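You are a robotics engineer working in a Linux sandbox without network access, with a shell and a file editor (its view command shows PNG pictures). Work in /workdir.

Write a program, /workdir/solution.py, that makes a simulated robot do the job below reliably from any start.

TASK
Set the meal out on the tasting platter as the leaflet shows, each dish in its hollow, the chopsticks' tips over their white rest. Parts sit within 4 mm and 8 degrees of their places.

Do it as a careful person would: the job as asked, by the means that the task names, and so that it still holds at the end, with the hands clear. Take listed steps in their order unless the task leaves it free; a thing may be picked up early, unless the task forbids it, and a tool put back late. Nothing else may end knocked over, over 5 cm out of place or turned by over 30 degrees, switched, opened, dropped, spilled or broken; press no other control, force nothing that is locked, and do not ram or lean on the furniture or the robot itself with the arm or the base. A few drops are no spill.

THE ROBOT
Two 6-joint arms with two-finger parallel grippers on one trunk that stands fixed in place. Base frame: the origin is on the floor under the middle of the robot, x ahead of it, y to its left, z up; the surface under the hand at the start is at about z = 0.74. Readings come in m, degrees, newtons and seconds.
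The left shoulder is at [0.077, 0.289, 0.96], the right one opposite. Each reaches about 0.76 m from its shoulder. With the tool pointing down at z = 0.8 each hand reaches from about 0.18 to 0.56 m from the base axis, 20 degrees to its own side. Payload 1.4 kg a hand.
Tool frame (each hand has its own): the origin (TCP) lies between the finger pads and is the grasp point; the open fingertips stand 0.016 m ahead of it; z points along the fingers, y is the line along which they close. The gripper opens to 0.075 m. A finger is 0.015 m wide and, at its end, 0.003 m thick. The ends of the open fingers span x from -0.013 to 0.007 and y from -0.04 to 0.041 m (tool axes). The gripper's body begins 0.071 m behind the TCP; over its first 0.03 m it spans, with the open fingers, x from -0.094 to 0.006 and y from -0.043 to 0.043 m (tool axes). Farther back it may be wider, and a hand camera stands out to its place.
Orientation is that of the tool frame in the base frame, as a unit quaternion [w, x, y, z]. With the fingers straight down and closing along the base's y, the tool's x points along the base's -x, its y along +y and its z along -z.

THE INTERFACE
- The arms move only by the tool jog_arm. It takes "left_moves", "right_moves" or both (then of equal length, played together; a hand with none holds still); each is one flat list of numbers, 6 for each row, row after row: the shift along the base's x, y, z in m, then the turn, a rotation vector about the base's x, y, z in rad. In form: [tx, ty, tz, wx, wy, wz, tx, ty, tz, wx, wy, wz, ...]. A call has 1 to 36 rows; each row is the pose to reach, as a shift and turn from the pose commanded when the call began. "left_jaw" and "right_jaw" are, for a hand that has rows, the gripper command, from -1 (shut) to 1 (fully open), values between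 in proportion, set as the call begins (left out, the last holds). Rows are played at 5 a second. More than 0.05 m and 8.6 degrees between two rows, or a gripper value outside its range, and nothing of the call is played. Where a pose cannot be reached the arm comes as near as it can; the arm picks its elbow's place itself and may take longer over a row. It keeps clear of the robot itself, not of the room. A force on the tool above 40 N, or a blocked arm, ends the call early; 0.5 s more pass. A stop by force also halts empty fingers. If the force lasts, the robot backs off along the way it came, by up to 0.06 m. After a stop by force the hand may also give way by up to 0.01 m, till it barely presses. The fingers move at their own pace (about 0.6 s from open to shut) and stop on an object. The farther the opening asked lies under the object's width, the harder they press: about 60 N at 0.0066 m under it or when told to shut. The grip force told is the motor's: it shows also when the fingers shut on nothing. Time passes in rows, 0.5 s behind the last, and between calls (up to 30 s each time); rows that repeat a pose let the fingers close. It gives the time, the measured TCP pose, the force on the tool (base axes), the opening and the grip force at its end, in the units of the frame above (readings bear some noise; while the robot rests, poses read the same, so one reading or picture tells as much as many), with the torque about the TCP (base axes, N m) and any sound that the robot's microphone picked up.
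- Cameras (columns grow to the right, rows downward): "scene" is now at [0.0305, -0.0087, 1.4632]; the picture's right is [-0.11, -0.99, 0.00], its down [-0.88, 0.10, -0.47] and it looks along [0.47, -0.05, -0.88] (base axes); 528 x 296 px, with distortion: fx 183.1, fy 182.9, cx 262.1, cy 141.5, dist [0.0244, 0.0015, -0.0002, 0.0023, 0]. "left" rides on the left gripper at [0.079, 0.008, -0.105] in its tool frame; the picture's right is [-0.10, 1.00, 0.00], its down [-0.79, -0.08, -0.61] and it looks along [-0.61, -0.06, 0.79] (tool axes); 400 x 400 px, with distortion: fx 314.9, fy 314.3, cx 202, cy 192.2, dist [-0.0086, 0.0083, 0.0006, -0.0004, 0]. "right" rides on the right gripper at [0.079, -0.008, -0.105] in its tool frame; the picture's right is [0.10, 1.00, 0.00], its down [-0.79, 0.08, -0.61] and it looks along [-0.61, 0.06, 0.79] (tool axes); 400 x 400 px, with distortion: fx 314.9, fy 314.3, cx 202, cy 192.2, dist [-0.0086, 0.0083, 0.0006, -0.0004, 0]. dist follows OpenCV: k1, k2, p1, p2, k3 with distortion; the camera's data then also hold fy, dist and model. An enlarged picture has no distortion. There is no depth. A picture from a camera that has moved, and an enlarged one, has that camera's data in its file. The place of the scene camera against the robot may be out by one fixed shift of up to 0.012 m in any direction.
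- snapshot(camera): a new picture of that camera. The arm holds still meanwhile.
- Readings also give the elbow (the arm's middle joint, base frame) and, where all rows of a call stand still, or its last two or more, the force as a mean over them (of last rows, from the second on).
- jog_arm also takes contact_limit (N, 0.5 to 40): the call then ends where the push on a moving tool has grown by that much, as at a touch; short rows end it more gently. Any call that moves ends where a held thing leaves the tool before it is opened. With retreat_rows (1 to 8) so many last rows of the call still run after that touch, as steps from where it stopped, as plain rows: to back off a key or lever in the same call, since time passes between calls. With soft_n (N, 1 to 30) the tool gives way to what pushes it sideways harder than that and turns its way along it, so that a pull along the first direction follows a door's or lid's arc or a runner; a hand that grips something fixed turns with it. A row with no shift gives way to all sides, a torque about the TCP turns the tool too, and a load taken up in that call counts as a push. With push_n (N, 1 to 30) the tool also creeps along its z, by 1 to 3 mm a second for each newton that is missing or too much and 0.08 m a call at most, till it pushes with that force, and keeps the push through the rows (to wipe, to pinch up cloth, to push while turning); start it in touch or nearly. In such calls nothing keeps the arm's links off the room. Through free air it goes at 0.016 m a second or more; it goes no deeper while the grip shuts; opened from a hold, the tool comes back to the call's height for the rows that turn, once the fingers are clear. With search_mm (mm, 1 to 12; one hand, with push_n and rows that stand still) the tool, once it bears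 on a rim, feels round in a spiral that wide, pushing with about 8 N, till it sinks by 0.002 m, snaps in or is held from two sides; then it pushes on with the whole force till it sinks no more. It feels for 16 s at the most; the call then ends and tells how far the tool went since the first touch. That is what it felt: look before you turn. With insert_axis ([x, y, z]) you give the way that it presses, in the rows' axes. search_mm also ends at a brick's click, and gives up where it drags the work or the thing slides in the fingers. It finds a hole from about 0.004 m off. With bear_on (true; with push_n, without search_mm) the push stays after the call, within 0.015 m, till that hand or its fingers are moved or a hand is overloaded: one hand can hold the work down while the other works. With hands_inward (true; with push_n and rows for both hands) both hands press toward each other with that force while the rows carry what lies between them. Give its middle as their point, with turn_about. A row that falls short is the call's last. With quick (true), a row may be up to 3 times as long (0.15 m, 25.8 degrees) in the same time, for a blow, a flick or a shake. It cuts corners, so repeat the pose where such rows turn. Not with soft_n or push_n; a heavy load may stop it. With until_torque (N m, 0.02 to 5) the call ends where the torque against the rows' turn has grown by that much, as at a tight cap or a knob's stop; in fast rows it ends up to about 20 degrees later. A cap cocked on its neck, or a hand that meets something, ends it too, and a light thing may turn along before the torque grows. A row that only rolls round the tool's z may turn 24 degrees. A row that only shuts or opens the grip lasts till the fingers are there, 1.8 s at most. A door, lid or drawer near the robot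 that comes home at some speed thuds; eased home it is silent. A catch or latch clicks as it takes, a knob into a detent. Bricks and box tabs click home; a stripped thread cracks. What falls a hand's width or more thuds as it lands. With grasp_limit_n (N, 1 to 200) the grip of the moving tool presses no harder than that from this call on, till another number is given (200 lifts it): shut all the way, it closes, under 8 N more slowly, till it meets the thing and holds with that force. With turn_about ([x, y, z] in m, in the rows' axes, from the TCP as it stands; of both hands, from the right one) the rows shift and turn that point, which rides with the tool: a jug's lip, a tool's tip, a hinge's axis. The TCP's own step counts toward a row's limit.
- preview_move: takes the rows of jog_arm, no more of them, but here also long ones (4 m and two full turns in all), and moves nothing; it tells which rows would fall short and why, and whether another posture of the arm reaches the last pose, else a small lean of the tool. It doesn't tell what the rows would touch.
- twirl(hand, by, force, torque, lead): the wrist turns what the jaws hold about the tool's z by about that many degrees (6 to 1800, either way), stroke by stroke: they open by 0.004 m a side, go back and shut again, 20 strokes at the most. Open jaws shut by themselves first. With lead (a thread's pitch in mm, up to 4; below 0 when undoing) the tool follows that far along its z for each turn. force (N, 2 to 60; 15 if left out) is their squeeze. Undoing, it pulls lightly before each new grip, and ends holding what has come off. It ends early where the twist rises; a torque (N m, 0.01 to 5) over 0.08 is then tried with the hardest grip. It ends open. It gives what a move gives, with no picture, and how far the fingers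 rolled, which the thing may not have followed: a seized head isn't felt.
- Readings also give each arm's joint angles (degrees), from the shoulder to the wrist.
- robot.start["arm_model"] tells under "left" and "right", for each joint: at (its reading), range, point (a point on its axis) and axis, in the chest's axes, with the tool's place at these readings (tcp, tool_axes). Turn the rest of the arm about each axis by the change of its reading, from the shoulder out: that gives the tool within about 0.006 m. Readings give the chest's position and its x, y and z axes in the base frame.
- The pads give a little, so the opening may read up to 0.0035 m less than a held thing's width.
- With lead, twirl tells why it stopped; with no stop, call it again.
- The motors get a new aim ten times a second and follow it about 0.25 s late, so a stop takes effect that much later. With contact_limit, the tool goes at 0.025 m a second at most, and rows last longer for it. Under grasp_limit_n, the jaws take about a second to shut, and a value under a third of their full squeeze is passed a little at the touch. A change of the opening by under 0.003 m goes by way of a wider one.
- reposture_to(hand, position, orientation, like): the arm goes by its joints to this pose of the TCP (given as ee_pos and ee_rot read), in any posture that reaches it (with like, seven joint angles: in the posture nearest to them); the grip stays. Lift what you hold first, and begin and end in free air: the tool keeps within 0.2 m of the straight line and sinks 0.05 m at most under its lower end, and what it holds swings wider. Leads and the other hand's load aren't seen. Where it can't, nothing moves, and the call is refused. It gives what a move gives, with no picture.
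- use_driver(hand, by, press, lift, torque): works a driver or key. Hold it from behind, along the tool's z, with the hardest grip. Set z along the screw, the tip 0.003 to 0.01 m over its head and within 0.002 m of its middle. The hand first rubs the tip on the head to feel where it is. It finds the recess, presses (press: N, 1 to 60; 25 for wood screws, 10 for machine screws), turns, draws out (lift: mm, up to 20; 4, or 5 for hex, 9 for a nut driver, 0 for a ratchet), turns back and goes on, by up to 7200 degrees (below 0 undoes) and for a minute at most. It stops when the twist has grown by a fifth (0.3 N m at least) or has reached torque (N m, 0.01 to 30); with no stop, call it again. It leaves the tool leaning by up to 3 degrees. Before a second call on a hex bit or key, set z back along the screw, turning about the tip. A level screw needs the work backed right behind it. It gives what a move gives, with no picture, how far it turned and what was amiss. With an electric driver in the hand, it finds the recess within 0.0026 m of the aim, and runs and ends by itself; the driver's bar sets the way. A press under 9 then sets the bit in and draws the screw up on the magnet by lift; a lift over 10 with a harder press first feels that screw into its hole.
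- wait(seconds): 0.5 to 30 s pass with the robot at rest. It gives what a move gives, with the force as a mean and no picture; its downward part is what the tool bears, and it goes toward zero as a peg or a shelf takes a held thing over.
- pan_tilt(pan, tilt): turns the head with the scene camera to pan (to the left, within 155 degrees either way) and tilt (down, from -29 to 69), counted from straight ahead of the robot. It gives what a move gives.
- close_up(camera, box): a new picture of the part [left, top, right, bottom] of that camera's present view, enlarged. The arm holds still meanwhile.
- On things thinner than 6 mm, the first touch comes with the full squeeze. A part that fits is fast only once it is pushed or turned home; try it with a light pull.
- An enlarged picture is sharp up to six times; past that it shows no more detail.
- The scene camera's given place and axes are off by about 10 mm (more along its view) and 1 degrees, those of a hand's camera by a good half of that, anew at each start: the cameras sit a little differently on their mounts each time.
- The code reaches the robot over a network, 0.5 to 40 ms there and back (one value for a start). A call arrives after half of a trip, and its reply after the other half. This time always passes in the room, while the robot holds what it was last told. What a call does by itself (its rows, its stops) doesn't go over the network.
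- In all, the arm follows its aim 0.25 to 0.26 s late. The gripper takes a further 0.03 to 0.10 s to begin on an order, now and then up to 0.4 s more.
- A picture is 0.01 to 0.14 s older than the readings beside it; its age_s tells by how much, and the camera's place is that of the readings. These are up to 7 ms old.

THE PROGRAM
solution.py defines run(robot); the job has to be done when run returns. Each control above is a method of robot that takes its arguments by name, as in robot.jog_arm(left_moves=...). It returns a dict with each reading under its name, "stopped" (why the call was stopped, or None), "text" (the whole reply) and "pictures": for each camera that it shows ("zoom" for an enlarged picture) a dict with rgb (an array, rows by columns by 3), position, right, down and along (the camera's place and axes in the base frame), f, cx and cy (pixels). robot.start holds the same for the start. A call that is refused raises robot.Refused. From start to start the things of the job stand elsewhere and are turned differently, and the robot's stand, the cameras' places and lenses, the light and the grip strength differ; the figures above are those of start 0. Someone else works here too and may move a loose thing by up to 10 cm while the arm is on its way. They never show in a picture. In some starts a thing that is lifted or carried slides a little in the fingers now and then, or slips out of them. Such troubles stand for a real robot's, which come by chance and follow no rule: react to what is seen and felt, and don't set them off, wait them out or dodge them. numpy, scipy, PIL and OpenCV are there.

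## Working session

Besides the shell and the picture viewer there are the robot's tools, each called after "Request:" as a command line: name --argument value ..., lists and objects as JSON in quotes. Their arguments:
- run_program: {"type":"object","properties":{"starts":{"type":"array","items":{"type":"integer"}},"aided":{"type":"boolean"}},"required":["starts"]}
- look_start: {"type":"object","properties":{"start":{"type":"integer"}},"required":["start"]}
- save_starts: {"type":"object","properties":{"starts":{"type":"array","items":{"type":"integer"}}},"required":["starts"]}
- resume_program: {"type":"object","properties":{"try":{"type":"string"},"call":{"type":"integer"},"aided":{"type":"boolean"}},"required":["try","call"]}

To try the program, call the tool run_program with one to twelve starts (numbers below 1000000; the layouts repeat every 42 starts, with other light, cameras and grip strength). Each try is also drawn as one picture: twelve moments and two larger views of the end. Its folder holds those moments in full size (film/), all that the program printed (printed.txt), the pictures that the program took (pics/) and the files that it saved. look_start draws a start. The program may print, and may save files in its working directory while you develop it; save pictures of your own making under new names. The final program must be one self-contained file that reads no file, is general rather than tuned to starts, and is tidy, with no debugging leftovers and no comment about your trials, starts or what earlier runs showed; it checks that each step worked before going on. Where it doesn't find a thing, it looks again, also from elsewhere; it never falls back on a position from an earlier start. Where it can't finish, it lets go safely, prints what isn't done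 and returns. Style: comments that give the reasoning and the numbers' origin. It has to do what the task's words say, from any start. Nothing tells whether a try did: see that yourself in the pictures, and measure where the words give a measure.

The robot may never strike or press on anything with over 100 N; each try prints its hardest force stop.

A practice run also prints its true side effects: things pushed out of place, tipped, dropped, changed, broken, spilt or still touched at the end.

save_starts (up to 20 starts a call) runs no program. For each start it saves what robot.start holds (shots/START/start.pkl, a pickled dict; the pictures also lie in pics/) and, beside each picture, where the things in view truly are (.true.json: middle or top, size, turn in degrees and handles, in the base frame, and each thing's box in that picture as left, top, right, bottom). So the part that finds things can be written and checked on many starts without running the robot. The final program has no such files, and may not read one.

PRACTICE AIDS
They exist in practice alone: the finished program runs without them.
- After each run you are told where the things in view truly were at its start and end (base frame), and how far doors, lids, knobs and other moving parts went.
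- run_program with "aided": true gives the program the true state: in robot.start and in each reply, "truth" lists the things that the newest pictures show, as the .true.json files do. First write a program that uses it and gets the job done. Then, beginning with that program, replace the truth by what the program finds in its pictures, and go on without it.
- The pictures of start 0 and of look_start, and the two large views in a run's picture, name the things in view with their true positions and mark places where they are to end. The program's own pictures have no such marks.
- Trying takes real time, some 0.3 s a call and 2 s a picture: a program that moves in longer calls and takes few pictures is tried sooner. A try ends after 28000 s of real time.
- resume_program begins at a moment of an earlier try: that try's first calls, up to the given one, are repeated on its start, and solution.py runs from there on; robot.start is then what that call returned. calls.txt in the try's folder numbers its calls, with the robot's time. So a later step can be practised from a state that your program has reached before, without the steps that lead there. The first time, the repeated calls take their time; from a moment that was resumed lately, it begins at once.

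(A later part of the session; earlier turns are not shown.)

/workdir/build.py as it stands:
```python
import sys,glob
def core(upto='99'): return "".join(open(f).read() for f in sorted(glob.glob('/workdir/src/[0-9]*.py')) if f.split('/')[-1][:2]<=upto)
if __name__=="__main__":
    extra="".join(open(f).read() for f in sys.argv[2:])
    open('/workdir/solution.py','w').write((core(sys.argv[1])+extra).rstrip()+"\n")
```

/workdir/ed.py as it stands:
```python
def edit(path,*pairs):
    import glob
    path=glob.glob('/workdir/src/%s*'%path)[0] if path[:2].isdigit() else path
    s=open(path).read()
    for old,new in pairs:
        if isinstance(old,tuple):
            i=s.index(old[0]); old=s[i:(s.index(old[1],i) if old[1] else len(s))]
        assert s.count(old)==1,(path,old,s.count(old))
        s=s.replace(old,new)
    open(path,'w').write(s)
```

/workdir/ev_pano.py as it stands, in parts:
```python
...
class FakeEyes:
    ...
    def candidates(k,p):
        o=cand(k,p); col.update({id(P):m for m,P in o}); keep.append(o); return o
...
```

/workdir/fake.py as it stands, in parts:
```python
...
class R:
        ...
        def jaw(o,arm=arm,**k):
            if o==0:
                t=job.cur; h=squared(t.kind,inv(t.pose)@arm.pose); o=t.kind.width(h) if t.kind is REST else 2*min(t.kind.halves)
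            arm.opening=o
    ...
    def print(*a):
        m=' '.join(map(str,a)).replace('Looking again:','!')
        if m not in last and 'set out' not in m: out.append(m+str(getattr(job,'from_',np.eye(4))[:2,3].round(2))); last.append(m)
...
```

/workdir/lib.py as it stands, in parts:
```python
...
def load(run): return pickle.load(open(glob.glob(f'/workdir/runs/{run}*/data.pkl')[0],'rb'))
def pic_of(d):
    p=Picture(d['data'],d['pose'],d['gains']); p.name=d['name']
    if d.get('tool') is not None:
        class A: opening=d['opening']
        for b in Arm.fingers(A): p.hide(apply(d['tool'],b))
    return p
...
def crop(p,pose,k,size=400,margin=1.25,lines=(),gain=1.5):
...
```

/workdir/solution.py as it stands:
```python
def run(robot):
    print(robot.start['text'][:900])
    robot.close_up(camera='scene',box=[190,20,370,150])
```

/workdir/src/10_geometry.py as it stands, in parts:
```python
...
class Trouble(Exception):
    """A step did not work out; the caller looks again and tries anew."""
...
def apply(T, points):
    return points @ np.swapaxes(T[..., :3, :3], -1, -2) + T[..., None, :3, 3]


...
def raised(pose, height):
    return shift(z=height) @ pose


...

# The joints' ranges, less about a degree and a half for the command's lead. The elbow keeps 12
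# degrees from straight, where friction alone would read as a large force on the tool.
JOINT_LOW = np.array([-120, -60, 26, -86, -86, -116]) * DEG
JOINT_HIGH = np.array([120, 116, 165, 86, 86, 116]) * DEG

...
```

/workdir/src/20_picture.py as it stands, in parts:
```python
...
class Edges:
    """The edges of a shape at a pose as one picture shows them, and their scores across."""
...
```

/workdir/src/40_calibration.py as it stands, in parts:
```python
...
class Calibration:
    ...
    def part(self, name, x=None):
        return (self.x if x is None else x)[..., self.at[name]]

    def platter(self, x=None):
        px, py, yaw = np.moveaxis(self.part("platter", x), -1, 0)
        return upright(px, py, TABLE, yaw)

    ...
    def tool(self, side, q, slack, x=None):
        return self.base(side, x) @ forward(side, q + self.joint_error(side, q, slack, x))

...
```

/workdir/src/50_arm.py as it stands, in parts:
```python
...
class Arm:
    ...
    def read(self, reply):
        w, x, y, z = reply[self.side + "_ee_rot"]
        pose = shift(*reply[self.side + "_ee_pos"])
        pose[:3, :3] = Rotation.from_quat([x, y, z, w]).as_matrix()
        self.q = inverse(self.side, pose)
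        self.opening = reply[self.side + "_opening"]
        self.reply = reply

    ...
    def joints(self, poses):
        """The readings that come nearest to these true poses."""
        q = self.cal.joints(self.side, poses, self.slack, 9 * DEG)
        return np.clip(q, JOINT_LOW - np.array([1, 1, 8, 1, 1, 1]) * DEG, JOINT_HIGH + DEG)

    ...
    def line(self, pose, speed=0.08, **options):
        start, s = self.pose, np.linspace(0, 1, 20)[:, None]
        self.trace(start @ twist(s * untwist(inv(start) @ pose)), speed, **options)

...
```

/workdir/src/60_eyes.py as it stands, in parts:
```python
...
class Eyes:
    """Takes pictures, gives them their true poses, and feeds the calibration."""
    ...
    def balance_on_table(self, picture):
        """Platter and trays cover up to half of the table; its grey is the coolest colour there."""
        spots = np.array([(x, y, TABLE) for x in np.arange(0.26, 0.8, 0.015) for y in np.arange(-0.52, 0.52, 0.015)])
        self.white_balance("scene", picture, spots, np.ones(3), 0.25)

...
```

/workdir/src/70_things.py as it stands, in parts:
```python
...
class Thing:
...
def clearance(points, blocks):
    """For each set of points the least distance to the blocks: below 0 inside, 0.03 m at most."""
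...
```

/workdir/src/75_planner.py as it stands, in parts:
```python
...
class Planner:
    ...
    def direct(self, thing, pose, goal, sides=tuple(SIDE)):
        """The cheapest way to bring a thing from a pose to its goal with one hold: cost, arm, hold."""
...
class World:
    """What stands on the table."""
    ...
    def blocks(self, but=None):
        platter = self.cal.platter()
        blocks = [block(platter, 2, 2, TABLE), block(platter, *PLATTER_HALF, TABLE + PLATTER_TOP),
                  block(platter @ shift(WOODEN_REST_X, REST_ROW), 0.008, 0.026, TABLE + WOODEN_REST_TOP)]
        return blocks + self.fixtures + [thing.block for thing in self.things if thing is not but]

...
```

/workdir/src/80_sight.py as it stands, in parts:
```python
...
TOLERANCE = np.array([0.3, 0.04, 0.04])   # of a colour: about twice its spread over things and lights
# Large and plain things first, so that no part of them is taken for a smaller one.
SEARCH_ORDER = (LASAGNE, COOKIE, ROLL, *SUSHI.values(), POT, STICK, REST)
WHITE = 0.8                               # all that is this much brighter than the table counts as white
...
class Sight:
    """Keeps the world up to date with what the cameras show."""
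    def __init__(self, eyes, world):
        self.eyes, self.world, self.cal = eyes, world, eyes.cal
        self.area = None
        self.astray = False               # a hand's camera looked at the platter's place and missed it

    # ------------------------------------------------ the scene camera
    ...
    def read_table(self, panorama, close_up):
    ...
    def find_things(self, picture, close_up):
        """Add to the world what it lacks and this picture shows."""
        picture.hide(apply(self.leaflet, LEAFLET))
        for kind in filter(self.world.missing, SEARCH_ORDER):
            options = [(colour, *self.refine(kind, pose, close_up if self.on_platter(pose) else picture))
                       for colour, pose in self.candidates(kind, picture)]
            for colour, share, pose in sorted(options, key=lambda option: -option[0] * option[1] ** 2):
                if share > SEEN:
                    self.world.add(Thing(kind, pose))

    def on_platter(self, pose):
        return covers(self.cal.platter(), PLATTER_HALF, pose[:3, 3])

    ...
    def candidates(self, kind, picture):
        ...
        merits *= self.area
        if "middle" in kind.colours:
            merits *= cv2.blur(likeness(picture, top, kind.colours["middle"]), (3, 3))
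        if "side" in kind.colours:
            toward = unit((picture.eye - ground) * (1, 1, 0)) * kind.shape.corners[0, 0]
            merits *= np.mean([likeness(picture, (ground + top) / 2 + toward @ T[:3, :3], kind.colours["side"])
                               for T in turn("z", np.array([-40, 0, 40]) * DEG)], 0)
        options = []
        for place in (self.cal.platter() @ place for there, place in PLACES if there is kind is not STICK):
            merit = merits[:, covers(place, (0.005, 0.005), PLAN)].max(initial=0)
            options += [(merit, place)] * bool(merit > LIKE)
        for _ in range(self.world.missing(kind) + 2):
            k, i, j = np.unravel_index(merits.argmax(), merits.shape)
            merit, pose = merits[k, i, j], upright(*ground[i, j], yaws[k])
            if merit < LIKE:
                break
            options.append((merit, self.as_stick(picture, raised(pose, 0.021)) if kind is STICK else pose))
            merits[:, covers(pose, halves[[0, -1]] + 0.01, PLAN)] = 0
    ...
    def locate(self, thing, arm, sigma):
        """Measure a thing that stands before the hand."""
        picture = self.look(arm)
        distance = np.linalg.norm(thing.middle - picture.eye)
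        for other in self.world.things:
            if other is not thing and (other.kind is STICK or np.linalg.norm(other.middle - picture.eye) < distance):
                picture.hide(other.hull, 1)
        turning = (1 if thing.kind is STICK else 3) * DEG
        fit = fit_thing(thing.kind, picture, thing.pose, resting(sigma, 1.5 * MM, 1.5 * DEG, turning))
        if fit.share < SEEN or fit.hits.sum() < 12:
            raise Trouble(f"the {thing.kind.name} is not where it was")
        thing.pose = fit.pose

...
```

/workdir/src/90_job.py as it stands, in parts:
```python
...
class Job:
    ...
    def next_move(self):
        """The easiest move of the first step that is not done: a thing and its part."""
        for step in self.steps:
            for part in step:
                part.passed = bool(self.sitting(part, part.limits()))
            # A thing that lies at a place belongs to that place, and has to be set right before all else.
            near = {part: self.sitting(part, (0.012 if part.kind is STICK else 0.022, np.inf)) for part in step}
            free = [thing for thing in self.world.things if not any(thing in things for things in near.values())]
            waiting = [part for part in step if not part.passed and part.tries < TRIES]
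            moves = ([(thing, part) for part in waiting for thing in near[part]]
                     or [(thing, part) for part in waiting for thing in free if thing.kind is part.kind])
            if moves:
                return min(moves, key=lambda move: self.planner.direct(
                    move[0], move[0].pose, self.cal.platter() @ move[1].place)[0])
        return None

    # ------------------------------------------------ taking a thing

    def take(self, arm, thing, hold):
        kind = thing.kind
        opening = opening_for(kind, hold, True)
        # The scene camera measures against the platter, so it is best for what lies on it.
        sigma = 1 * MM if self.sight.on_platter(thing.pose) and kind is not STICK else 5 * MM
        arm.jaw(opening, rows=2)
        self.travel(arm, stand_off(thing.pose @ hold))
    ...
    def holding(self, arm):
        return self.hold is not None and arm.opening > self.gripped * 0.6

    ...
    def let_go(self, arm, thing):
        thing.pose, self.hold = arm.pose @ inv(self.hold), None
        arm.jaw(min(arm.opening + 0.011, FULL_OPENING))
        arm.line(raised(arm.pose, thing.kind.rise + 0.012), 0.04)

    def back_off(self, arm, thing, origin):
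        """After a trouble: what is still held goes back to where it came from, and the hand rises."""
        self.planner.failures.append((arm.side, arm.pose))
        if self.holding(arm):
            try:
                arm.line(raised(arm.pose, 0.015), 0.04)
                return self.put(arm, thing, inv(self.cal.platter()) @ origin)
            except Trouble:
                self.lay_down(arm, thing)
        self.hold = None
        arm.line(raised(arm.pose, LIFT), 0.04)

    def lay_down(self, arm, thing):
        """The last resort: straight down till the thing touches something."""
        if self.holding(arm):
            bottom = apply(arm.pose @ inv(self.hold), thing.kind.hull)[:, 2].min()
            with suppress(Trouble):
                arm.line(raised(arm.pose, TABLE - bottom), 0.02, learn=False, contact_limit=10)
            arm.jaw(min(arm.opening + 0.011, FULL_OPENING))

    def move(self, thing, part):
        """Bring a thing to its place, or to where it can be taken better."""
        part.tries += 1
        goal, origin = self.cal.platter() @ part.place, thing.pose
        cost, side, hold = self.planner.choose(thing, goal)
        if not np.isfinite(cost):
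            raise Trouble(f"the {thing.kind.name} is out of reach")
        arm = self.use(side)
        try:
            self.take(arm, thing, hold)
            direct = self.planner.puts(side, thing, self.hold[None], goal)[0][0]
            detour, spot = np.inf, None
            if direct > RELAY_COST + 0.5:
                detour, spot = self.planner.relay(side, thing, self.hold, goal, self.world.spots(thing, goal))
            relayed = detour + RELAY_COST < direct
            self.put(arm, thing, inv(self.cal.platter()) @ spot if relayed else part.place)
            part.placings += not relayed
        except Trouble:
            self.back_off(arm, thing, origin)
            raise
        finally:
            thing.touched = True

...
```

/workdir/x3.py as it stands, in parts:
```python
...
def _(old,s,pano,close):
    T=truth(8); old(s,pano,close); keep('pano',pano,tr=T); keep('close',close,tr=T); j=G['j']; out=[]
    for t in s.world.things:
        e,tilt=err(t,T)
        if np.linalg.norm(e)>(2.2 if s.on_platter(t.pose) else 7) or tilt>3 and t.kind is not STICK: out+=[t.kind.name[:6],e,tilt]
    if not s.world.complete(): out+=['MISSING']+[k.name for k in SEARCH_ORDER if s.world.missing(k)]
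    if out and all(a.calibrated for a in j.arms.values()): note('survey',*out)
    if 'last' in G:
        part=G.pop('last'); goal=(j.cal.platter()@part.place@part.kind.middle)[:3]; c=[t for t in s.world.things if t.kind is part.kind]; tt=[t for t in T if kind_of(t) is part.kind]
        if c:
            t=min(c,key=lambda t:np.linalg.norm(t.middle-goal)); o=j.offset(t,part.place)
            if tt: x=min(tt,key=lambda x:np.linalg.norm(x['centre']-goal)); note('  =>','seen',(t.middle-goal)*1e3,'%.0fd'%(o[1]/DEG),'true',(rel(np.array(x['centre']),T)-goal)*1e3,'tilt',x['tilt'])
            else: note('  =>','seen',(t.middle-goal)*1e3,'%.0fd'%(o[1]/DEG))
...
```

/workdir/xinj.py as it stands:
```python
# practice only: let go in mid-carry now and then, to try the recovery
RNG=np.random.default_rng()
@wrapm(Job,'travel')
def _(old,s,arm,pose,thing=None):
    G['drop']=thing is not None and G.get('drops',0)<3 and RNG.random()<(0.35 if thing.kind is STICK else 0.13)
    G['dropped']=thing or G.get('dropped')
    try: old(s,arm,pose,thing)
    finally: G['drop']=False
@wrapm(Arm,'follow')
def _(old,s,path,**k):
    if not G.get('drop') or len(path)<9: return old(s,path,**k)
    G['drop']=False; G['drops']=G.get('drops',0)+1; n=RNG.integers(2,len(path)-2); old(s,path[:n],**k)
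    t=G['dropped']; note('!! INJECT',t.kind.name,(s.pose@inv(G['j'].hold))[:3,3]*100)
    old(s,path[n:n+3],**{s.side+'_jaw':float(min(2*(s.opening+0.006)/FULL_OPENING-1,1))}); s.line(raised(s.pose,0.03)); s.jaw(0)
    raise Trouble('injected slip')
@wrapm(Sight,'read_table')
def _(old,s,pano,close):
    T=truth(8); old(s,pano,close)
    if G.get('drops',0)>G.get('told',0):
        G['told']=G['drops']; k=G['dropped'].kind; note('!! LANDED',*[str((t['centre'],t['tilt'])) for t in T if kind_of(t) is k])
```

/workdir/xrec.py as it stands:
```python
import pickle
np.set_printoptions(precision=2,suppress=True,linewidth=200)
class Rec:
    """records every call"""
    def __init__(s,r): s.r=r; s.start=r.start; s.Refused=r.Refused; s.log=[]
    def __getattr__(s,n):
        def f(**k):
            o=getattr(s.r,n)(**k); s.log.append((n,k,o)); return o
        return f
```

```bash
cd /workdir; tail -12 runs/020_start12/log.txt | cut -c1-150; cat > t2.py <<'E'
from ev_pano import *
ims=[]
for run in sys.argv[1:]:
    D=load(run); P=[d for d in D if d['tag']=='pano']; C=[d for d in D if d['tag']=='close']
    d,c=P[-1],C[-1]
    p=pic_of(d); e=Eyes(None,None,None); e.balance_on_table(p); d['gains']=c['gains']=d['g2']=e.gains['scene']
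    ey=FakeEyes(d['platter'],d['gains']); w=World(ey.cal); s=Sight(ey,w); ref=s.refine; cl=pic_of(c); out=[]
    def refine(k,pose,a):
        r=ref(k,pose,a)
        if k is REST: out.append(r); print('  ',(inv(d['platter']@PLACES[10][1])@pose)[:3,3]*1e3,'->',(inv(d['platter']@PLACES[10][1])@r[1])[:3,3]*1e3,'%.2f'%r[0])
        return r
    s.refine=refine; print(run); s.read_table(pic_of(d),cl)
    t=[t for t in w.things if t.kind is REST]
    pose=t[0].pose if t else d['platter']@PLACES[10][1]
    E=Edges(REST.shape,pose,cl,3)
    ims.append(crop(cl,d['platter']@PLACES[10][1],REST,300,1.6,[(E.pixels,(255,0,0))],1.2))
cv2.imwrite('my/a.png',np.hstack(ims)[...,::-1])
E
OMP_NUM_THREADS=1 python3 t2.py 020_start12 019_start15 019_start6 019_start3
```

```text
484 !! Looking again: the white rest is out of reach
492 survey white  [300.5 -189.0 -19.0] 0
492 --- white rest [70.1 -3.6] inf None 
492 !! Looking again: the white rest is out of reach
500 survey white  [300.5 -189.0 -19.0] 0
500 --- white rest [70.1 -3.6] inf None 
500 !! Looking again: the white rest is out of reach
508 survey white  [300.5 -189.1 -19.0] 0
508 --- white rest [70.1 -3.6] inf None 
508 !! Looking again: the white rest is out of reach
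516 survey white  [300.5 -189.0 -19.0] 0
516 !! Not done: white rest
020_start12
   [0. 0. 0.] -> [-1.01 -1.26 -0.01] 0.85
   [-539.64  -73.69  -19.  ] -> [-544.33  -75.05  -18.99] 0.53
   [  0.28 -16.92   3.  ] -> [  1.28 -12.91   3.01] 0.64
   [ 0.23 19.08  3.  ] -> [-0.26 18.09  3.  ] 0.62
019_start15
   [0. 0. 0.] -> [-1.01 -0.06 -0.01] 0.89
   [ 1.3  17.45  3.  ] -> [ 1.92 22.57  3.  ] 0.63
   [-545.79  357.64  -19.  ] -> [-544.62  356.08  -19.  ] 0.33
   [ -1.04 -18.48   3.  ] -> [ -1.82 -20.9    3.01] 0.53
019_start6
   [0. 0. 0.] -> [-0.64  0.2  -0.  ] 1.00
   [ -0.61 -14.33   3.  ] -> [ -0.75 -10.87   2.99] 0.69
   [ 525.27 -153.77  -19.  ] -> [ 527.15 -160.14  -19.  ] 0.27
   [532.42 478.99 -19.  ] -> [533.04 480.73 -18.99] 0.45
019_start3
   [0. 0. 0.] -> [-1.3   0.18 -0.01] 0.90
   [-1.84 -5.95  3.  ] -> [-1.26  0.07 -0.  ] 0.87
   [ 670.02 -144.09  -19.  ] -> [ 665.23 -143.21  -19.  ] 0.33
   [552.35 438.7  -19.  ] -> [547.68 436.   -19.02] 0.32
```

View /workdir/my/a.png

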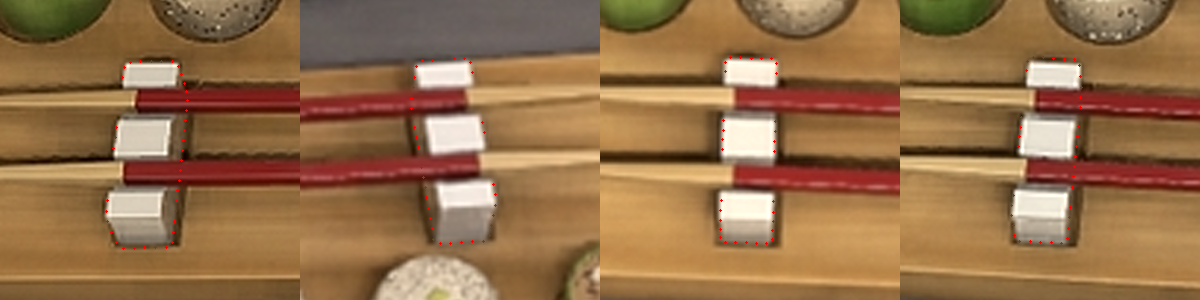

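```bash
cd /workdir; cat > /tmp/e1.py <<'E'
from ed import edit
edit('10',(("# The joints' ranges, less","JOINT_HIGH ="),'''# The joints' ranges, less about a degree and a half for the command's lead. The elbow keeps 18
# degrees from straight: that costs 6 mm of reach, and nearer to straight the joints' friction alone
# would read as 40 N on the tool.
JOINT_LOW = np.array([-120, -60, 32, -86, -86, -116]) * DEG
'''))
edit('50',('''self.slack, 9 * DEG)
        return np.clip(q, JOINT_LOW - np.array([1, 1, 8, 1, 1, 1]) * DEG, JOINT_HIGH + DEG)''','''self.slack, 16 * DEG)
        return np.clip(q, JOINT_LOW - np.array([1, 1, 3, 1, 1, 1]) * DEG, JOINT_HIGH + DEG)'''))
edit('80',('''# Large and plain things first, so that no part of them is taken for a smaller one.
SEARCH_ORDER = (LASAGNE, COOKIE, ROLL, *SUSHI.values(), POT, STICK, REST)''','''# Large and plain things first, so that no part of them is taken for a smaller one. The sushi kinds
# have one shape, so they vie for each piece.
SEARCH_ORDER = ([LASAGNE], [COOKIE], [ROLL], list(SUSHI.values()), [POT], [STICK], [REST])'''),
(("        for kind in filter(self.world.missing, SEARCH_ORDER):","    def on_platter"),'''        for kinds in SEARCH_ORDER:
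            options = []
            for kind in filter(self.world.missing, kinds):
                for colour, pose in self.candidates(kind, picture):
                    share, pose = self.refine(kind, pose, close_up if self.on_platter(pose) else picture)
                    thing = Thing(kind, pose)
                    # Each time that a thing could not be got at a spot makes it less likely to be there.
                    share -= 0.12 * sum(other is kind and np.linalg.norm(spot - thing.middle) < 0.01
                                        for other, spot in self.let_downs)
                    options += [(colour * share ** 2, thing)] * bool(share > SEEN)
            for _, thing in sorted(options, key=lambda option: -option[0]):
                self.world.add(thing)

'''),
("        self.area = None\n","        self.area = None\n        self.let_downs = []               # kinds and spots at which the hand did not find them\n"),
('''        for place in (self.cal.platter() @ place for there, place in PLACES if there is kind is not STICK):
            merit = merits''','''        # A thing's own hollow is a likelier spot than any other.
        for place in (self.cal.platter() @ place for there, place in PLACES if there is kind is not STICK):
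            merit = 1.6 * merits'''),
('''fit.hits.sum() < 12:
            raise Trouble(f"the {thing.kind.name} is not where it was")''','''fit.hits.sum() < 12:
            self.let_downs.append((thing.kind, thing.middle))
            raise Trouble(f"the {thing.kind.name} is not where it was")'''))
edit('90',(('            waiting = [part for part in step if not','    # ------------------------------------------------ taking a thing'),'''            waiting = [part for part in step if not part.passed and part.tries < TRIES]
            moves = ([(thing, part) for part in waiting for thing in near[part]]
                     or [(thing, part) for part in waiting for thing in free if thing.kind is part.kind])
            if moves:
                return min(moves, key=lambda move: self.planner.direct(
                    move[0], move[0].pose, self.cal.platter() @ move[1].place)[0])
            if waiting:
                waiting[0].tries += 3
                raise Trouble(f"a {waiting[0].kind.name} is not to be seen")
            if step[0].kind is REST and not near[step[0]]:
                break                     # the chopsticks would have nothing to lie on
        return None

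'''),
('''        if not np.isfinite(cost):
            raise Trouble(f"the {thing.kind.name} is out of reach")''','''        if not np.isfinite(cost):
            self.sight.let_downs.append((thing.kind, thing.middle))
            raise Trouble(f"the {thing.kind.name} is out of reach")'''),
(('''        if self.holding(arm):
            bottom =''','''            arm.jaw(min(arm.opening + 0.011, FULL_OPENING))

    def move'''),'''        for _ in range(12):
            gap = clearance(apply(arm.pose @ inv(self.hold), thing.kind.hull), self.world.blocks(thing))
            if gap > 2 * MM and self.holding(arm):
                with suppress(Trouble):
                    arm.line(raised(arm.pose, -gap), 0.03, learn=False)
        if self.holding(arm):
'''),
('straight down till the thing touches something.','straight down onto whatever is under it.'),
)
edit('x3.py',('[k.name for k in SEARCH_ORDER if','[k.name for ks in SEARCH_ORDER for k in ks if'))
E
python3 /tmp/e1.py; cat fake.py | head -60; OMP_NUM_THREADS=1 python3 t2.py 020_start12 | head -3
```

```text
import build,json,glob,time,sys,pickle
exec(build.core('99'))
np.set_printoptions(precision=3,suppress=True,linewidth=220)
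NAMES={'nori':SUSHI['nori'],'cucumber':SUSHI['cucumber'],'sesame':SUSHI['sesame'],'lasagne':LASAGNE,'peanut':POT,'mint':ROLL,'small':COOKIE,'red':STICK}
def truth(st):
    T={}
    for f in glob.glob(f'shots/{st}/pics/*.true.json'):
        tr=json.load(open(f)); tr=tr if isinstance(tr,list) else tr.get('things',tr)
        for t in tr: T[t['name'],tuple(t['centre'])]=t
    return list(T.values())
def desc(side,T):
    y,l,p=Rotation.from_matrix((T@turn('y',np.pi))[:3,:3]).as_euler('ZXY'); return f"({wrap(y-bearing_of(side,T[:3,3]))/DEG:.0f},p{-p/DEG:.0f},l{l/DEG:.0f})"
class R:
    class Refused(Exception): pass
    def __init__(s,st): s.start=pickle.load(open(f'shots/{st}/start.pkl','rb'))
def simulate(st,jitter=0,mod=None):
    job=Job(R(st)); T=truth(st); w=job.world; cal=job.cal; out=[]; rng=np.random.default_rng(st+jitter)
    pl=[t for t in T if 'platter' in t['name']][0]; cal.put_platter(upright(*pl['centre'][:2],0,pl['yaw']*DEG),1e-3)
    for t in T:
        k=REST if t['name']=='chopstick rest' else NAMES.get(t['name'].split()[0]) if 'tray' not in t['name'] else None
        if k: w.things.append(Thing(k,upright(*t['centre'][:2],t['centre'][2]-k.height/2,t['yaw']*DEG)))
    s=[t for t in w.things if t.kind is STICK]; H=s[0].pose.copy(); H[:3,3]=(s[0].pose[:3,3]+s[-1].pose[:3,3])/2; H=H@shift(0.015)
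    L=shift(pl['centre'][0]+.175,pl['centre'][1])
    w.fixtures=[block(H@shift(x),0.011,0.028,TABLE+0.022) for x in(-.055,.055)]+[block(H,.065,.026,TABLE+.004),block(L@shift(.1),.1,.21,TABLE+.08),block(L@shift(.115),.085,.21,TABLE+.3),block(shift(.5,pl['centre'][1]+.8),1,.1,2)]
    P=PLAN[::8,::8].reshape(-1,3); d=P-cal.platter()[:3,3]
    w.free_spots=P[(np.abs(d[:,1])<0.45)&(d[:,0]>-0.25)&(d[:,0]<-0.17)&(P[:,0]>0.22)]
    if len(w.things)<13: out.append(f'only {len(w.things)}')
    if mod: mod(job,rng)
    job.eyes.aim_head=lambda:None; job.calibrate=lambda s:None; job.sight.survey=lambda:None; job.searches=9
    job.sight.locate=lambda *a:None; job.sight.in_hand=lambda t,a,h:(h,False)
    for side,arm in job.arms.items():
        def follow(path,arm=arm,**k):
            r=body_room(arm.side,path).min()
            if r<-0.008: out.append(f'[body {r*1e3:.0f}]')
            arm.q=path[-1]
        def jaw(o,arm=arm,**k):
            if o==0:
                t=job.cur; h=squared(t.kind,inv(t.pose)@arm.pose); o=t.kind.width(h) if t.kind is REST else 2*min(t.kind.halves)
            arm.opening=o
        arm.follow=follow; arm.jaw=jaw
    take,put,choose=job.take,job.put,job.planner.choose
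    def choose2(t,g):
        r=choose(t,g); job.cost=r[0]; job.cur=t; job.from_=t.pose; return r
    def put2(arm,t,place):
        a=desc(arm.side,arm.pose); put(arm,t,place); t.pose=cal.platter()@place; relay=not any(place is p for _,p in PLACES)
        if job.cost>4 or relay: out.append(f'{t.kind.name[:6]}@{job.from_[:2,3].round(2)} {job.cost:.1f}{arm.side[0]}{a}{desc(arm.side,arm.pose)}'+'RELAY'*relay)
    job.put=put2; job.planner.choose=choose2
    global print
    import builtins; last=[]
    def print(*a):
        m=' '.join(map(str,a)).replace('Looking again:','!')
        if m not in last and 'set out' not in m: out.append(m+str(getattr(job,'from_',np.eye(4))[:2,3].round(2))); last.append(m)
    t0=time.time(); job.run(); print=builtins.print
    print(st,'%.0fs'%(time.time()-t0),'; '.join(out),flush=True)
if __name__=='__main__':
    for st in eval(sys.argv[1]): simulate(st)
020_start12
   [0. 0. 0.] -> [-1.01 -1.26 -0.01] 0.85
   [-539.64  -73.69  -19.  ] -> [-544.33  -75.05  -18.99] 0.53
```

```bash
cd /workdir; ls shots | tr '\n' ' '; export OMP_NUM_THREADS=1; (timeout 550 python3 fake.py 'range(0,10)' > /tmp/a.txt 2>&1 & timeout 550 python3 fake.py 'range(10,20)' > /tmp/b.txt 2>&1; wait); cut -c1-420 /tmp/a.txt /tmp/b.txt
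```

```text
0 1 10 11 12 13 14 15 16 17 18 19 2 3 4 5 6 7 8 9 0 24s only 12; ! a sesame sushi is not to be seen[0.49 0.16]; Not done: sesame sushi[ 0.32 -0.02]
1 26s 
2 43s lasagn@[ 0.48 -0.36] 4.1r(9,p-0,l-0)(-3,p-0,l-0)RELAY; summer@[ 0.51 -0.25] 5.6r(-29,p35,l-11)(67,p35,l-15)
3 27s lasagn@[ 0.36 -0.45] 3.6r(36,p0,l0)(-108,p-0,l0)RELAY
4 20s ! the nori sushi is out of reach[0.72 0.1 ]; Not done: nori sushi[ 0.33 -0.15]
5 40s only 11; lasagn@[ 0.27 -0.4 ] 3.3r(-5,p0,l-0)(21,p-0,l-0)RELAY; summer@[ 0.68 -0.26] 4.3r(53,p44,l-6)(63,p44,l-6); ! a nori sushi is not to be seen[ 0.68 -0.26]; Not done: nori sushi, nori sushi[0.3  0.07]
6 20s only 12; cookie@[ 0.65 -0.29] 5.4r(60,p48,l-0)(-3,p48,l0); ! a nori sushi is not to be seen[0.23 0.19]; Not done: nori sushi[0.23 0.04]
7 23s only 12; ! a sauce pot is not to be seen[ 0.35 -0.47]; cucumb@[0.74 0.23] 4.2l(-6,p51,l0)(-5,p51,l-0)RELAY; Not done: sauce pot[ 0.32 -0.07]
8 19s chopst@[0.2  0.12] 6.0r(34,p20,l28)(57,p20,l0)
9 19s only 12; summer@[ 0.68 -0.33] 13.7r(-28,p28,l11)(59,p28,l7); ! a cookie is not to be seen[ 0.68 -0.33]; cucumb@[0.66 0.26] 3.6l(-1,p40,l-0)(6,p40,l-0)RELAY; Not done: cookie[ 0.3  -0.04]
10 25s 
11 29s only 11; lasagn@[ 0.44 -0.41] 2.8r(22,p0,l0)(74,p-0,l0)RELAY; ! a sauce pot is not to be seen[0.39 0.05]; nori s@[0.68 0.32] 4.2l(-53,p51,l0)(-1,p51,l-0); ! a nori sushi is not to be seen[0.68 0.32]; Not done: sauce pot, nori sushi[0.3  0.03]
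12 31s only 12; lasagn@[ 0.44 -0.24] 3.3r(-11,p10,l0)(7,p10,l-0)RELAY; summer@[ 0.58 -0.16] 4.1r(74,p10,l-6)(7,p10,l-6)RELAY; ! a cucumber sushi is not to be seen[0.3  0.38]; Not done: cucumber sushi[0.33 0.07]
13 39s lasagn@[ 0.44 -0.39] 3.9r(31,p0,l0)(5,p-0,l0)RELAY; summer@[ 0.51 -0.46] 5.0r(119,p-30,l11)(-114,p-30,l15)
14 22s lasagn@[ 0.37 -0.4 ] 3.4r(22,p10,l-0)(1,p10,l0)RELAY
15 22s nori s@[0.53 0.25] 2.6l(-38,p0,l-0)(-6,p-0,l-0)RELAY
16 19s only 12; ! a sauce pot is not to be seen[ 0.33 -0.35]; chopst@[0.2  0.04] 4.9l(-27,p10,l-28)(-42,p10,l-0); Not done: sauce pot[0.2  0.04]
17 24s summer@[ 0.72 -0.32] 7.0r(44,p48,l-6)(70,p48,l-6)
18 19s only 11; lasagn@[ 0.44 -0.45] 3.0r(-37,p0,l-0)(5,p-0,l-0)RELAY; ! a cookie is not to be seen[ 0.39 -0.27]; ! a sesame sushi is not to be seen[0.34 0.36]; chopst@[0.21 0.11] 4.3l(-57,p20,l-28)(-55,p20,l-0); Not done: cookie, sesame sushi[0.21 0.11]
19 21s only 12; ! a cucumber sushi is not to be seen[0.35 0.45]; sesame@[0.22 0.32] 6.3l(-31,p0,l-0)(-30,p-0,l-0); Not done: cucumber sushi[0.24 0.12]
```

```bash
cd /workdir; cat > /tmp/e1.py <<'E'
from ed import edit
edit('10',("keeps 18\n# degrees from straight: that costs 6 mm","keeps 15\n# degrees from straight: that costs 4 mm"),("[-120, -60, 32,","[-120, -60, 29,"))
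edit('50',('self.slack, 16 * DEG)','self.slack, 14 * DEG)'),('JOINT_LOW - np.array([1, 1, 3, 1, 1, 1]) * DEG','JOINT_LOW - DEG'))
E
python3 /tmp/e1.py; export OMP_NUM_THREADS=1; (timeout 550 python3 fake.py '(9,4,2)' > /tmp/a.txt 2>&1 & timeout 550 python3 fake.py '(17,6,13)' > /tmp/b.txt 2>&1; wait); cut -c1-420 /tmp/a.txt /tmp/b.txt; grep -h -- '--- summer' runs/018_start9/log.txt runs/019_start2/log.txt;  grep -h -- '--- nori' runs/019_start4/log.txt
```

```text
9 22s only 12; summer@[ 0.68 -0.33] 13.6r(-28,p28,l11)(59,p28,l7); ! a cookie is not to be seen[ 0.68 -0.33]; cucumb@[0.66 0.26] 3.6l(-1,p28,l0)(-9,p28,l-0)RELAY; Not done: cookie[ 0.3  -0.04]
4 25s ! the nori sushi is out of reach[0.72 0.1 ]; Not done: nori sushi[ 0.33 -0.15]
2 45s lasagn@[ 0.48 -0.36] 3.9r(9,p-0,l-0)(-3,p-0,l-0)RELAY; summer@[ 0.51 -0.25] 5.5r(-29,p35,l-11)(67,p35,l-15)
17 32s summer@[ 0.72 -0.32] 7.0r(44,p48,l-6)(70,p48,l-6)
6 24s only 12; cookie@[ 0.65 -0.29] 5.4r(60,p48,l-0)(-3,p48,l0); ! a nori sushi is not to be seen[0.23 0.19]; Not done: nori sushi[0.23 0.04]
13 43s lasagn@[ 0.44 -0.39] 3.9r(31,p0,l0)(5,p-0,l0)RELAY; summer@[ 0.51 -0.46] 5.0r(119,p-30,l11)(-114,p-30,l15)
146 --- summer roll [68.0 -32.5] 4.17 right tilt 19
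178 --- summer roll [50.8 -24.8] 5.47 right tilt 37
211 --- summer roll [62.1 -3.7] 6.62 right tilt 40
204 --- nori sushi [70.5 25.8] 2.72 left tilt 40
243 --- nori sushi [43.6 4.8] 0.21 left tilt 10
268 --- nori sushi [71.5 9.8] 4.01 left tilt 51
```

```bash
cd /workdir; python3 build.py 90 xrec.py x3.py xinj.py; python3 -c "import ast;ast.parse(open('solution.py').read())"
```

```text
(no output)
```

Request:
run_program --starts '[55,56,58,59,60,53]' --aided true

```text
start 55: the program ran to its end; ended at 1065 s after 586 calls; force stops 0; side effects: none; picture: runs/023_start55/film.png
truly, at the start (base frame, m): tasting platter middle [0.549, 0.021, 0.76], turned -88.0 degrees; nori sushi piece middle [0.605, 0.444, 0.752], turned -161.0 degrees; cucumber sushi piece middle [0.307, 0.409, 0.752], turned -63.0 degrees; sesame sushi piece middle [0.328, 0.228, 0.752], turned 88.0 degrees; sesame sushi piece middle [0.463, 0.442, 0.752], turned 79.0 degrees; nori sushi piece middle [0.415, 0.31, 0.756], turned -169.0 degrees; cucumber sushi piece middle [0.653, 0.303, 0.752], turned -15.0 degrees; lasagne square middle [0.435, -0.387, 0.762], turned -72.0 degrees; peanut sauce pot middle [0.708, -0.228, 0.756], turned 90.0 degrees; mint summer roll middle [0.511, -0.461, 0.76], turned -79.0 degrees; small cookie sandwich middle [0.462, -0.285, 0.761], turned 149.0 degrees; chopstick rest middle [0.388, -0.136, 0.751], turned -10.0 degrees; red chopstick middle [0.306, 0.086, 0.761], turned -95.0 degrees; red chopstick middle [0.33, 0.084, 0.761], turned -95.0 degrees; chopstick holder middle [0.316, 0.07, 0.751], turned -95.0 degrees; sushi tray middle [0.5, 0.31, 0.745], turned -90.0 degrees
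truly, at the end (base frame, m): tasting platter middle [0.549, 0.021, 0.76], turned -88.0 degrees; nori sushi piece middle [0.53, -0.061, 0.771], turned 142.0 degrees; cucumber sushi piece middle [0.526, 0.101, 0.771], turned -135.0 degrees; sesame sushi piece middle [0.529, -0.008, 0.771], turned 90.0 degrees; sesame sushi piece middle [0.527, 0.046, 0.771], turned 7.0 degrees; nori sushi piece middle [0.522, 0.154, 0.771], turned -137.0 degrees; cucumber sushi piece middle [0.533, -0.115, 0.771], turned -57.0 degrees; lasagne square middle [0.61, 0.147, 0.777], turned 1.0 degrees; peanut sauce pot middle [0.612, 0.07, 0.774], turned 124.0 degrees; mint summer roll middle [0.616, -0.014, 0.777], turned -87.0 degrees; small cookie sandwich middle [0.621, -0.109, 0.776], turned 168.0 degrees; chopstick rest middle [0.462, 0.058, 0.77], turned 92.0 degrees; red chopstick middle [0.45, 0.019, 0.78], turned -88.0 degrees; red chopstick middle [0.354, 0.069, 0.743], turned -95.0 degrees; sushi tray middle [0.5, 0.31, 0.745], turned -90.0 degrees
Not done: chopstick

start 56: the program ran to its end; ended at 812 s after 490 calls; force stops 0; side effects: none; picture: runs/023_start56/film.png
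truly, at the start (base frame, m): tasting platter middle [0.503, -0.035, 0.76], turned -90.0 degrees; nori sushi piece middle [0.54, 0.23, 0.756], turned 135.0 degrees; cucumber sushi piece middle [0.292, 0.136, 0.752], turned -57.0 degrees; sesame sushi piece middle [0.664, 0.214, 0.752], turned 123.0 degrees; sesame sushi piece middle [0.395, 0.262, 0.756], turned 172.0 degrees; nori sushi piece middle [0.445, 0.401, 0.752], turned 99.0 degrees; cucumber sushi piece middle [0.302, 0.223, 0.752], turned 24.0 degrees; lasagne square middle [0.37, -0.405, 0.762], turned 93.0 degrees; peanut sauce pot middle [0.471, -0.42, 0.76], turned 137.0 degrees; mint summer roll middle [0.503, -0.342, 0.762], turned -10.0 degrees; small cookie sandwich middle [0.392, -0.322, 0.761], turned -100.0 degrees; chopstick rest middle [0.301, -0.19, 0.751], turned 24.0 degrees; red chopstick middle [0.319, -0.011, 0.761], turned -94.0 degrees; red chopstick middle [0.343, -0.013, 0.761], turned -94.0 degrees; chopstick holder middle [0.33, -0.027, 0.751], turned -94.0 degrees; sushi tray middle [0.45, 0.26, 0.745], turned -90.0 degrees
truly, at the end (base frame, m): tasting platter middle [0.503, -0.035, 0.76], turned -90.0 degrees; nori sushi piece middle [0.482, -0.117, 0.771], turned 104.0 degrees; cucumber sushi piece middle [0.481, 0.046, 0.771], turned -102.0 degrees; sesame sushi piece middle [0.481, -0.063, 0.771], turned 78.0 degrees; sesame sushi piece middle [0.482, -0.007, 0.771], turned 37.0 degrees; nori sushi piece middle [0.48, 0.101, 0.771], turned 49.0 degrees; cucumber sushi piece middle [0.48, -0.17, 0.771], turned -113.0 degrees; lasagne square middle [0.567, 0.09, 0.777], turned 180.0 degrees; peanut sauce pot middle [0.57, 0.013, 0.774], turned -178.0 degrees; mint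 summer roll middle [0.567, -0.071, 0.777], turned 90.0 degrees; small cookie sandwich middle [0.569, -0.168, 0.776], turned -86.0 degrees; chopstick rest middle [0.301, -0.19, 0.751], turned 24.0 degrees; red chopstick middle [0.319, -0.011, 0.761], turned -94.0 degrees; red chopstick middle [0.343, -0.013, 0.761], turned -94.0 degrees; sushi tray middle [0.45, 0.26, 0.745], turned -90.0 degrees; takeaway tray middle [0.448, -0.378, 0.745], turned -100.0 degrees
Not done: white rest, chopstick, chopstick

start 58: the program ran to its end; ended at 1028 s after 575 calls; force stops 0; side effects: none; picture: runs/023_start58/film.png
truly, at the start (base frame, m): tasting platter middle [0.41, 0.0, 0.76], turned -90.0 degrees; nori sushi piece middle [0.571, 0.247, 0.752], turned 27.0 degrees; cucumber sushi piece middle [0.385, 0.273, 0.756], turned -98.0 degrees; sesame sushi piece middle [0.562, 0.451, 0.752], turned 78.0 degrees; sesame sushi piece middle [0.232, 0.251, 0.752], turned 79.0 degrees; nori sushi piece middle [0.265, 0.365, 0.752], turned -5.0 degrees; cucumber sushi piece middle [0.379, 0.445, 0.752], turned -81.0 degrees; lasagne square middle [0.328, -0.349, 0.762], turned 46.0 degrees; peanut sauce pot middle [0.542, -0.475, 0.756], turned 32.0 degrees; mint summer roll middle [0.557, -0.305, 0.758], turned -101.0 degrees; small cookie sandwich middle [0.22, -0.391, 0.757], turned -77.0 degrees; chopstick rest middle [0.219, -0.221, 0.751], turned -112.0 degrees; red chopstick middle [0.205, 0.045, 0.761], turned -87.0 degrees; red chopstick middle [0.229, 0.046, 0.761], turned -87.0 degrees; takeaway tray middle [0.4, -0.325, 0.745], turned -90.0 degrees; sushi tray middle [0.4, 0.31, 0.745], turned -90.0 degrees
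truly, at the end (base frame, m): tasting platter middle [0.41, 0.0, 0.76], turned -90.0 degrees; nori sushi piece middle [0.388, -0.082, 0.771], turned -19.0 degrees; cucumber sushi piece middle [0.388, 0.081, 0.771], turned -143.0 degrees; sesame sushi piece middle [0.389, -0.027, 0.771], turned 18.0 degrees; sesame sushi piece middle [0.388, 0.026, 0.771], turned 79.0 degrees; nori sushi piece middle [0.386, 0.135, 0.771], turned -83.0 degrees; cucumber sushi piece middle [0.389, -0.136, 0.771], turned -156.0 degrees; lasagne square middle [0.475, 0.124, 0.777], turned 90.0 degrees; peanut sauce pot middle [0.603, -0.164, 0.77], turned 104.0 degrees; mint summer roll middle [0.474, -0.037, 0.777], turned -90.0 degrees; small cookie sandwich middle [0.477, -0.133, 0.776], turned -107.0 degrees; chopstick rest middle [0.323, 0.04, 0.77], turned -90.0 degrees; red chopstick middle [0.336, 0.002, 0.78], turned -91.0 degrees; red chopstick middle [0.312, -0.001, 0.78], turned -90.0 degrees; sushi tray middle [0.4, 0.31, 0.745], turned -90.0 degrees; takeaway tray middle [0.4, -0.325, 0.745], turned -90.0 degrees
Not done: sauce pot

start 59: the program ran to its end; ended at 1015 s after 584 calls; force stops 0; side effects: none; picture: runs/023_start59/film.png
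truly, at the start (base frame, m): tasting platter middle [0.501, -0.052, 0.76], turned -89.0 degrees; nori sushi piece middle [0.613, 0.344, 0.752], turned 58.0 degrees; cucumber sushi piece middle [0.289, 0.115, 0.752], turned 175.0 degrees; sesame sushi piece middle [0.288, 0.267, 0.752], turned -93.0 degrees; sesame sushi piece middle [0.589, 0.181, 0.752], turned 134.0 degrees; nori sushi piece middle [0.358, 0.384, 0.752], turned -122.0 degrees; cucumber sushi piece middle [0.46, 0.212, 0.756], turned -170.0 degrees; lasagne square middle [0.495, -0.421, 0.762], turned -6.0 degrees; peanut sauce pot middle [0.29, -0.53, 0.756], turned -49.0 degrees; small cookie sandwich middle [0.29, -0.341, 0.757], turned -101.0 degrees; chopstick rest middle [0.262, -0.187, 0.751], turned -4.0 degrees; red chopstick middle [0.284, -0.029, 0.761], turned -81.0 degrees; red chopstick middle [0.307, -0.025, 0.761], turned -81.0 degrees; chopstick holder middle [0.298, -0.042, 0.751], turned -81.0 degrees; sushi tray middle [0.45, 0.26, 0.745], turned -90.0 degrees; takeaway tray middle [0.45, -0.375, 0.745], turned -90.0 degrees
truly, at the end (base frame, m): tasting platter middle [0.501, -0.052, 0.76], turned -89.0 degrees; nori sushi piece middle [0.481, -0.135, 0.771], turned 13.0 degrees; cucumber sushi piece middle [0.483, -0.188, 0.771], turned 117.0 degrees; sesame sushi piece middle [0.48, -0.08, 0.771], turned 148.0 degrees; sesame sushi piece middle [0.478, -0.025, 0.771], turned 104.0 degrees; nori sushi piece middle [0.475, 0.081, 0.771], turned -121.0 degrees; cucumber sushi piece middle [0.478, 0.028, 0.771], turned 162.0 degrees; lasagne square middle [0.564, 0.074, 0.777], turned 0.0 degrees; peanut sauce pot middle [0.565, -0.003, 0.774], turned 41.0 degrees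; mint summer roll middle [0.568, -0.087, 0.777], turned -88.0 degrees; small cookie sandwich middle [0.571, -0.183, 0.776], turned -40.0 degrees; chopstick rest middle [0.413, -0.015, 0.77], turned -89.0 degrees; red chopstick middle [0.403, -0.055, 0.78], turned -88.0 degrees; red chopstick middle [0.427, -0.054, 0.78], turned -89.0 degrees; sushi tray middle [0.45, 0.26, 0.745], turned -90.0 degrees; takeaway tray middle [0.447, -0.375, 0.745], turned -90.0 degrees
The meal is set out.

start 60: the program ran to its end; ended at 842 s after 495 calls; force stops 0; side effects: none; picture: runs/023_start60/film.png
truly, at the start (base frame, m): tasting platter middle [0.446, 0.059, 0.76], turned -91.0 degrees; nori sushi piece middle [0.451, 0.307, 0.756], turned -30.0 degrees; cucumber sushi piece middle [0.222, 0.373, 0.752], turned -14.0 degrees; sesame sushi piece middle [0.336, 0.358, 0.756], turned -54.0 degrees; nori sushi piece middle [0.29, 0.491, 0.752], turned -84.0 degrees; cucumber sushi piece middle [0.613, 0.388, 0.752], turned -101.0 degrees; lasagne square middle [0.436, -0.45, 0.758], turned 121.0 degrees; peanut sauce pot middle [0.326, -0.448, 0.756], turned -178.0 degrees; mint summer roll middle [0.389, -0.27, 0.762], turned -127.0 degrees; small cookie sandwich middle [0.624, -0.222, 0.757], turned -161.0 degrees; chopstick rest middle [0.249, -0.115, 0.751], turned -39.0 degrees; red chopstick middle [0.213, 0.114, 0.761], turned -104.0 degrees; red chopstick middle [0.236, 0.108, 0.761], turned -104.0 degrees; chopstick holder middle [0.221, 0.096, 0.751], turned -104.0 degrees; sushi tray middle [0.4, 0.36, 0.745], turned -90.0 degrees; takeaway tray middle [0.388, -0.262, 0.745], turned -94.0 degrees
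truly, at the end (base frame, m): tasting platter middle [0.446, 0.059, 0.76], turned -91.0 degrees; nori sushi piece middle [0.426, 0.194, 0.771], turned -48.0 degrees; cucumber sushi piece middle [0.427, 0.14, 0.771], turned -89.0 degrees; sesame sushi piece middle [0.425, 0.087, 0.771], turned -100.0 degrees; sesame sushi piece middle [0.424, 0.032, 0.771], turned -64.0 degrees; nori sushi piece middle [0.422, -0.022, 0.771], turned -175.0 degrees; cucumber sushi piece middle [0.421, -0.076, 0.771], turned -134.0 degrees; lasagne square middle [0.515, 0.182, 0.777], turned -92.0 degrees; peanut sauce pot middle [0.513, 0.105, 0.774], turned -89.0 degrees; mint summer roll middle [0.512, 0.022, 0.777], turned -91.0 degrees; small cookie sandwich middle [0.51, -0.076, 0.776], turned -133.0 degrees; chopstick rest middle [0.362, 0.101, 0.77], turned -91.0 degrees; red chopstick middle [0.372, 0.06, 0.78], turned -92.0 degrees; red chopstick middle [0.348, 0.061, 0.78], turned -91.0 degrees; sushi tray middle [0.4, 0.36, 0.745], turned -90.0 degrees; takeaway tray middle [0.388, -0.262, 0.745], turned -94.0 degrees
The meal is set out.

start 53: the program ran to its end; ended at 1425 s after 680 calls; force stops 0; side effects: none; picture: runs/023_start53/film.png
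truly, at the start (base frame, m): tasting platter middle [0.476, 0.066, 0.76], turned -90.0 degrees; nori sushi piece middle [0.677, 0.316, 0.752], turned -156.0 degrees; cucumber sushi piece middle [0.444, 0.517, 0.752], turned -121.0 degrees; sesame sushi piece middle [0.541, 0.503, 0.752], turned 83.0 degrees; sesame sushi piece middle [0.308, 0.243, 0.752], turned -122.0 degrees; nori sushi piece middle [0.67, 0.418, 0.752], turned -94.0 degrees; cucumber sushi piece middle [0.528, 0.382, 0.756], turned -28.0 degrees; lasagne square middle [0.44, -0.414, 0.758], turned -175.0 degrees; mint summer roll middle [0.478, -0.212, 0.762], turned 33.0 degrees; small cookie sandwich middle [0.366, -0.282, 0.761], turned -153.0 degrees; chopstick rest middle [0.255, -0.21, 0.751], turned -35.0 degrees; red chopstick middle [0.276, 0.026, 0.761], turned -90.0 degrees; red chopstick middle [0.3, 0.026, 0.761], turned -90.0 degrees; chopstick holder middle [0.288, 0.011, 0.751], turned -90.0 degrees; sushi tray middle [0.45, 0.36, 0.745], turned -90.0 degrees; takeaway tray middle [0.446, -0.271, 0.745], turned -90.0 degrees
truly, at the end (base frame, m): tasting platter middle [0.476, 0.066, 0.76], turned -90.0 degrees; nori sushi piece middle [0.455, 0.2, 0.771], turned -171.0 degrees; cucumber sushi piece middle [0.454, 0.147, 0.771], turned 179.0 degrees; sesame sushi piece middle [0.46, 0.128, 0.796], turned 36.0 degrees; sesame sushi piece middle [0.454, 0.094, 0.771], turned -152.0 degrees; nori sushi piece middle [0.455, -0.016, 0.771], turned -154.0 degrees; cucumber sushi piece middle [0.455, -0.069, 0.771], turned -88.0 degrees; lasagne square middle [0.541, 0.191, 0.777], turned 179.0 degrees; peanut sauce pot middle [0.543, 0.114, 0.774], turned -97.0 degrees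; mint summer roll middle [0.543, 0.031, 0.777], turned 90.0 degrees; small cookie sandwich middle [0.542, -0.068, 0.776], turned -122.0 degrees; chopstick rest middle [0.39, 0.107, 0.77], turned 90.0 degrees; red chopstick middle [0.378, 0.066, 0.78], turned -91.0 degrees; red chopstick middle [0.402, 0.066, 0.78], turned -91.0 degrees; sushi tray middle [0.45, 0.36, 0.745], turned -90.0 degrees
Not done: sesame sushi
```

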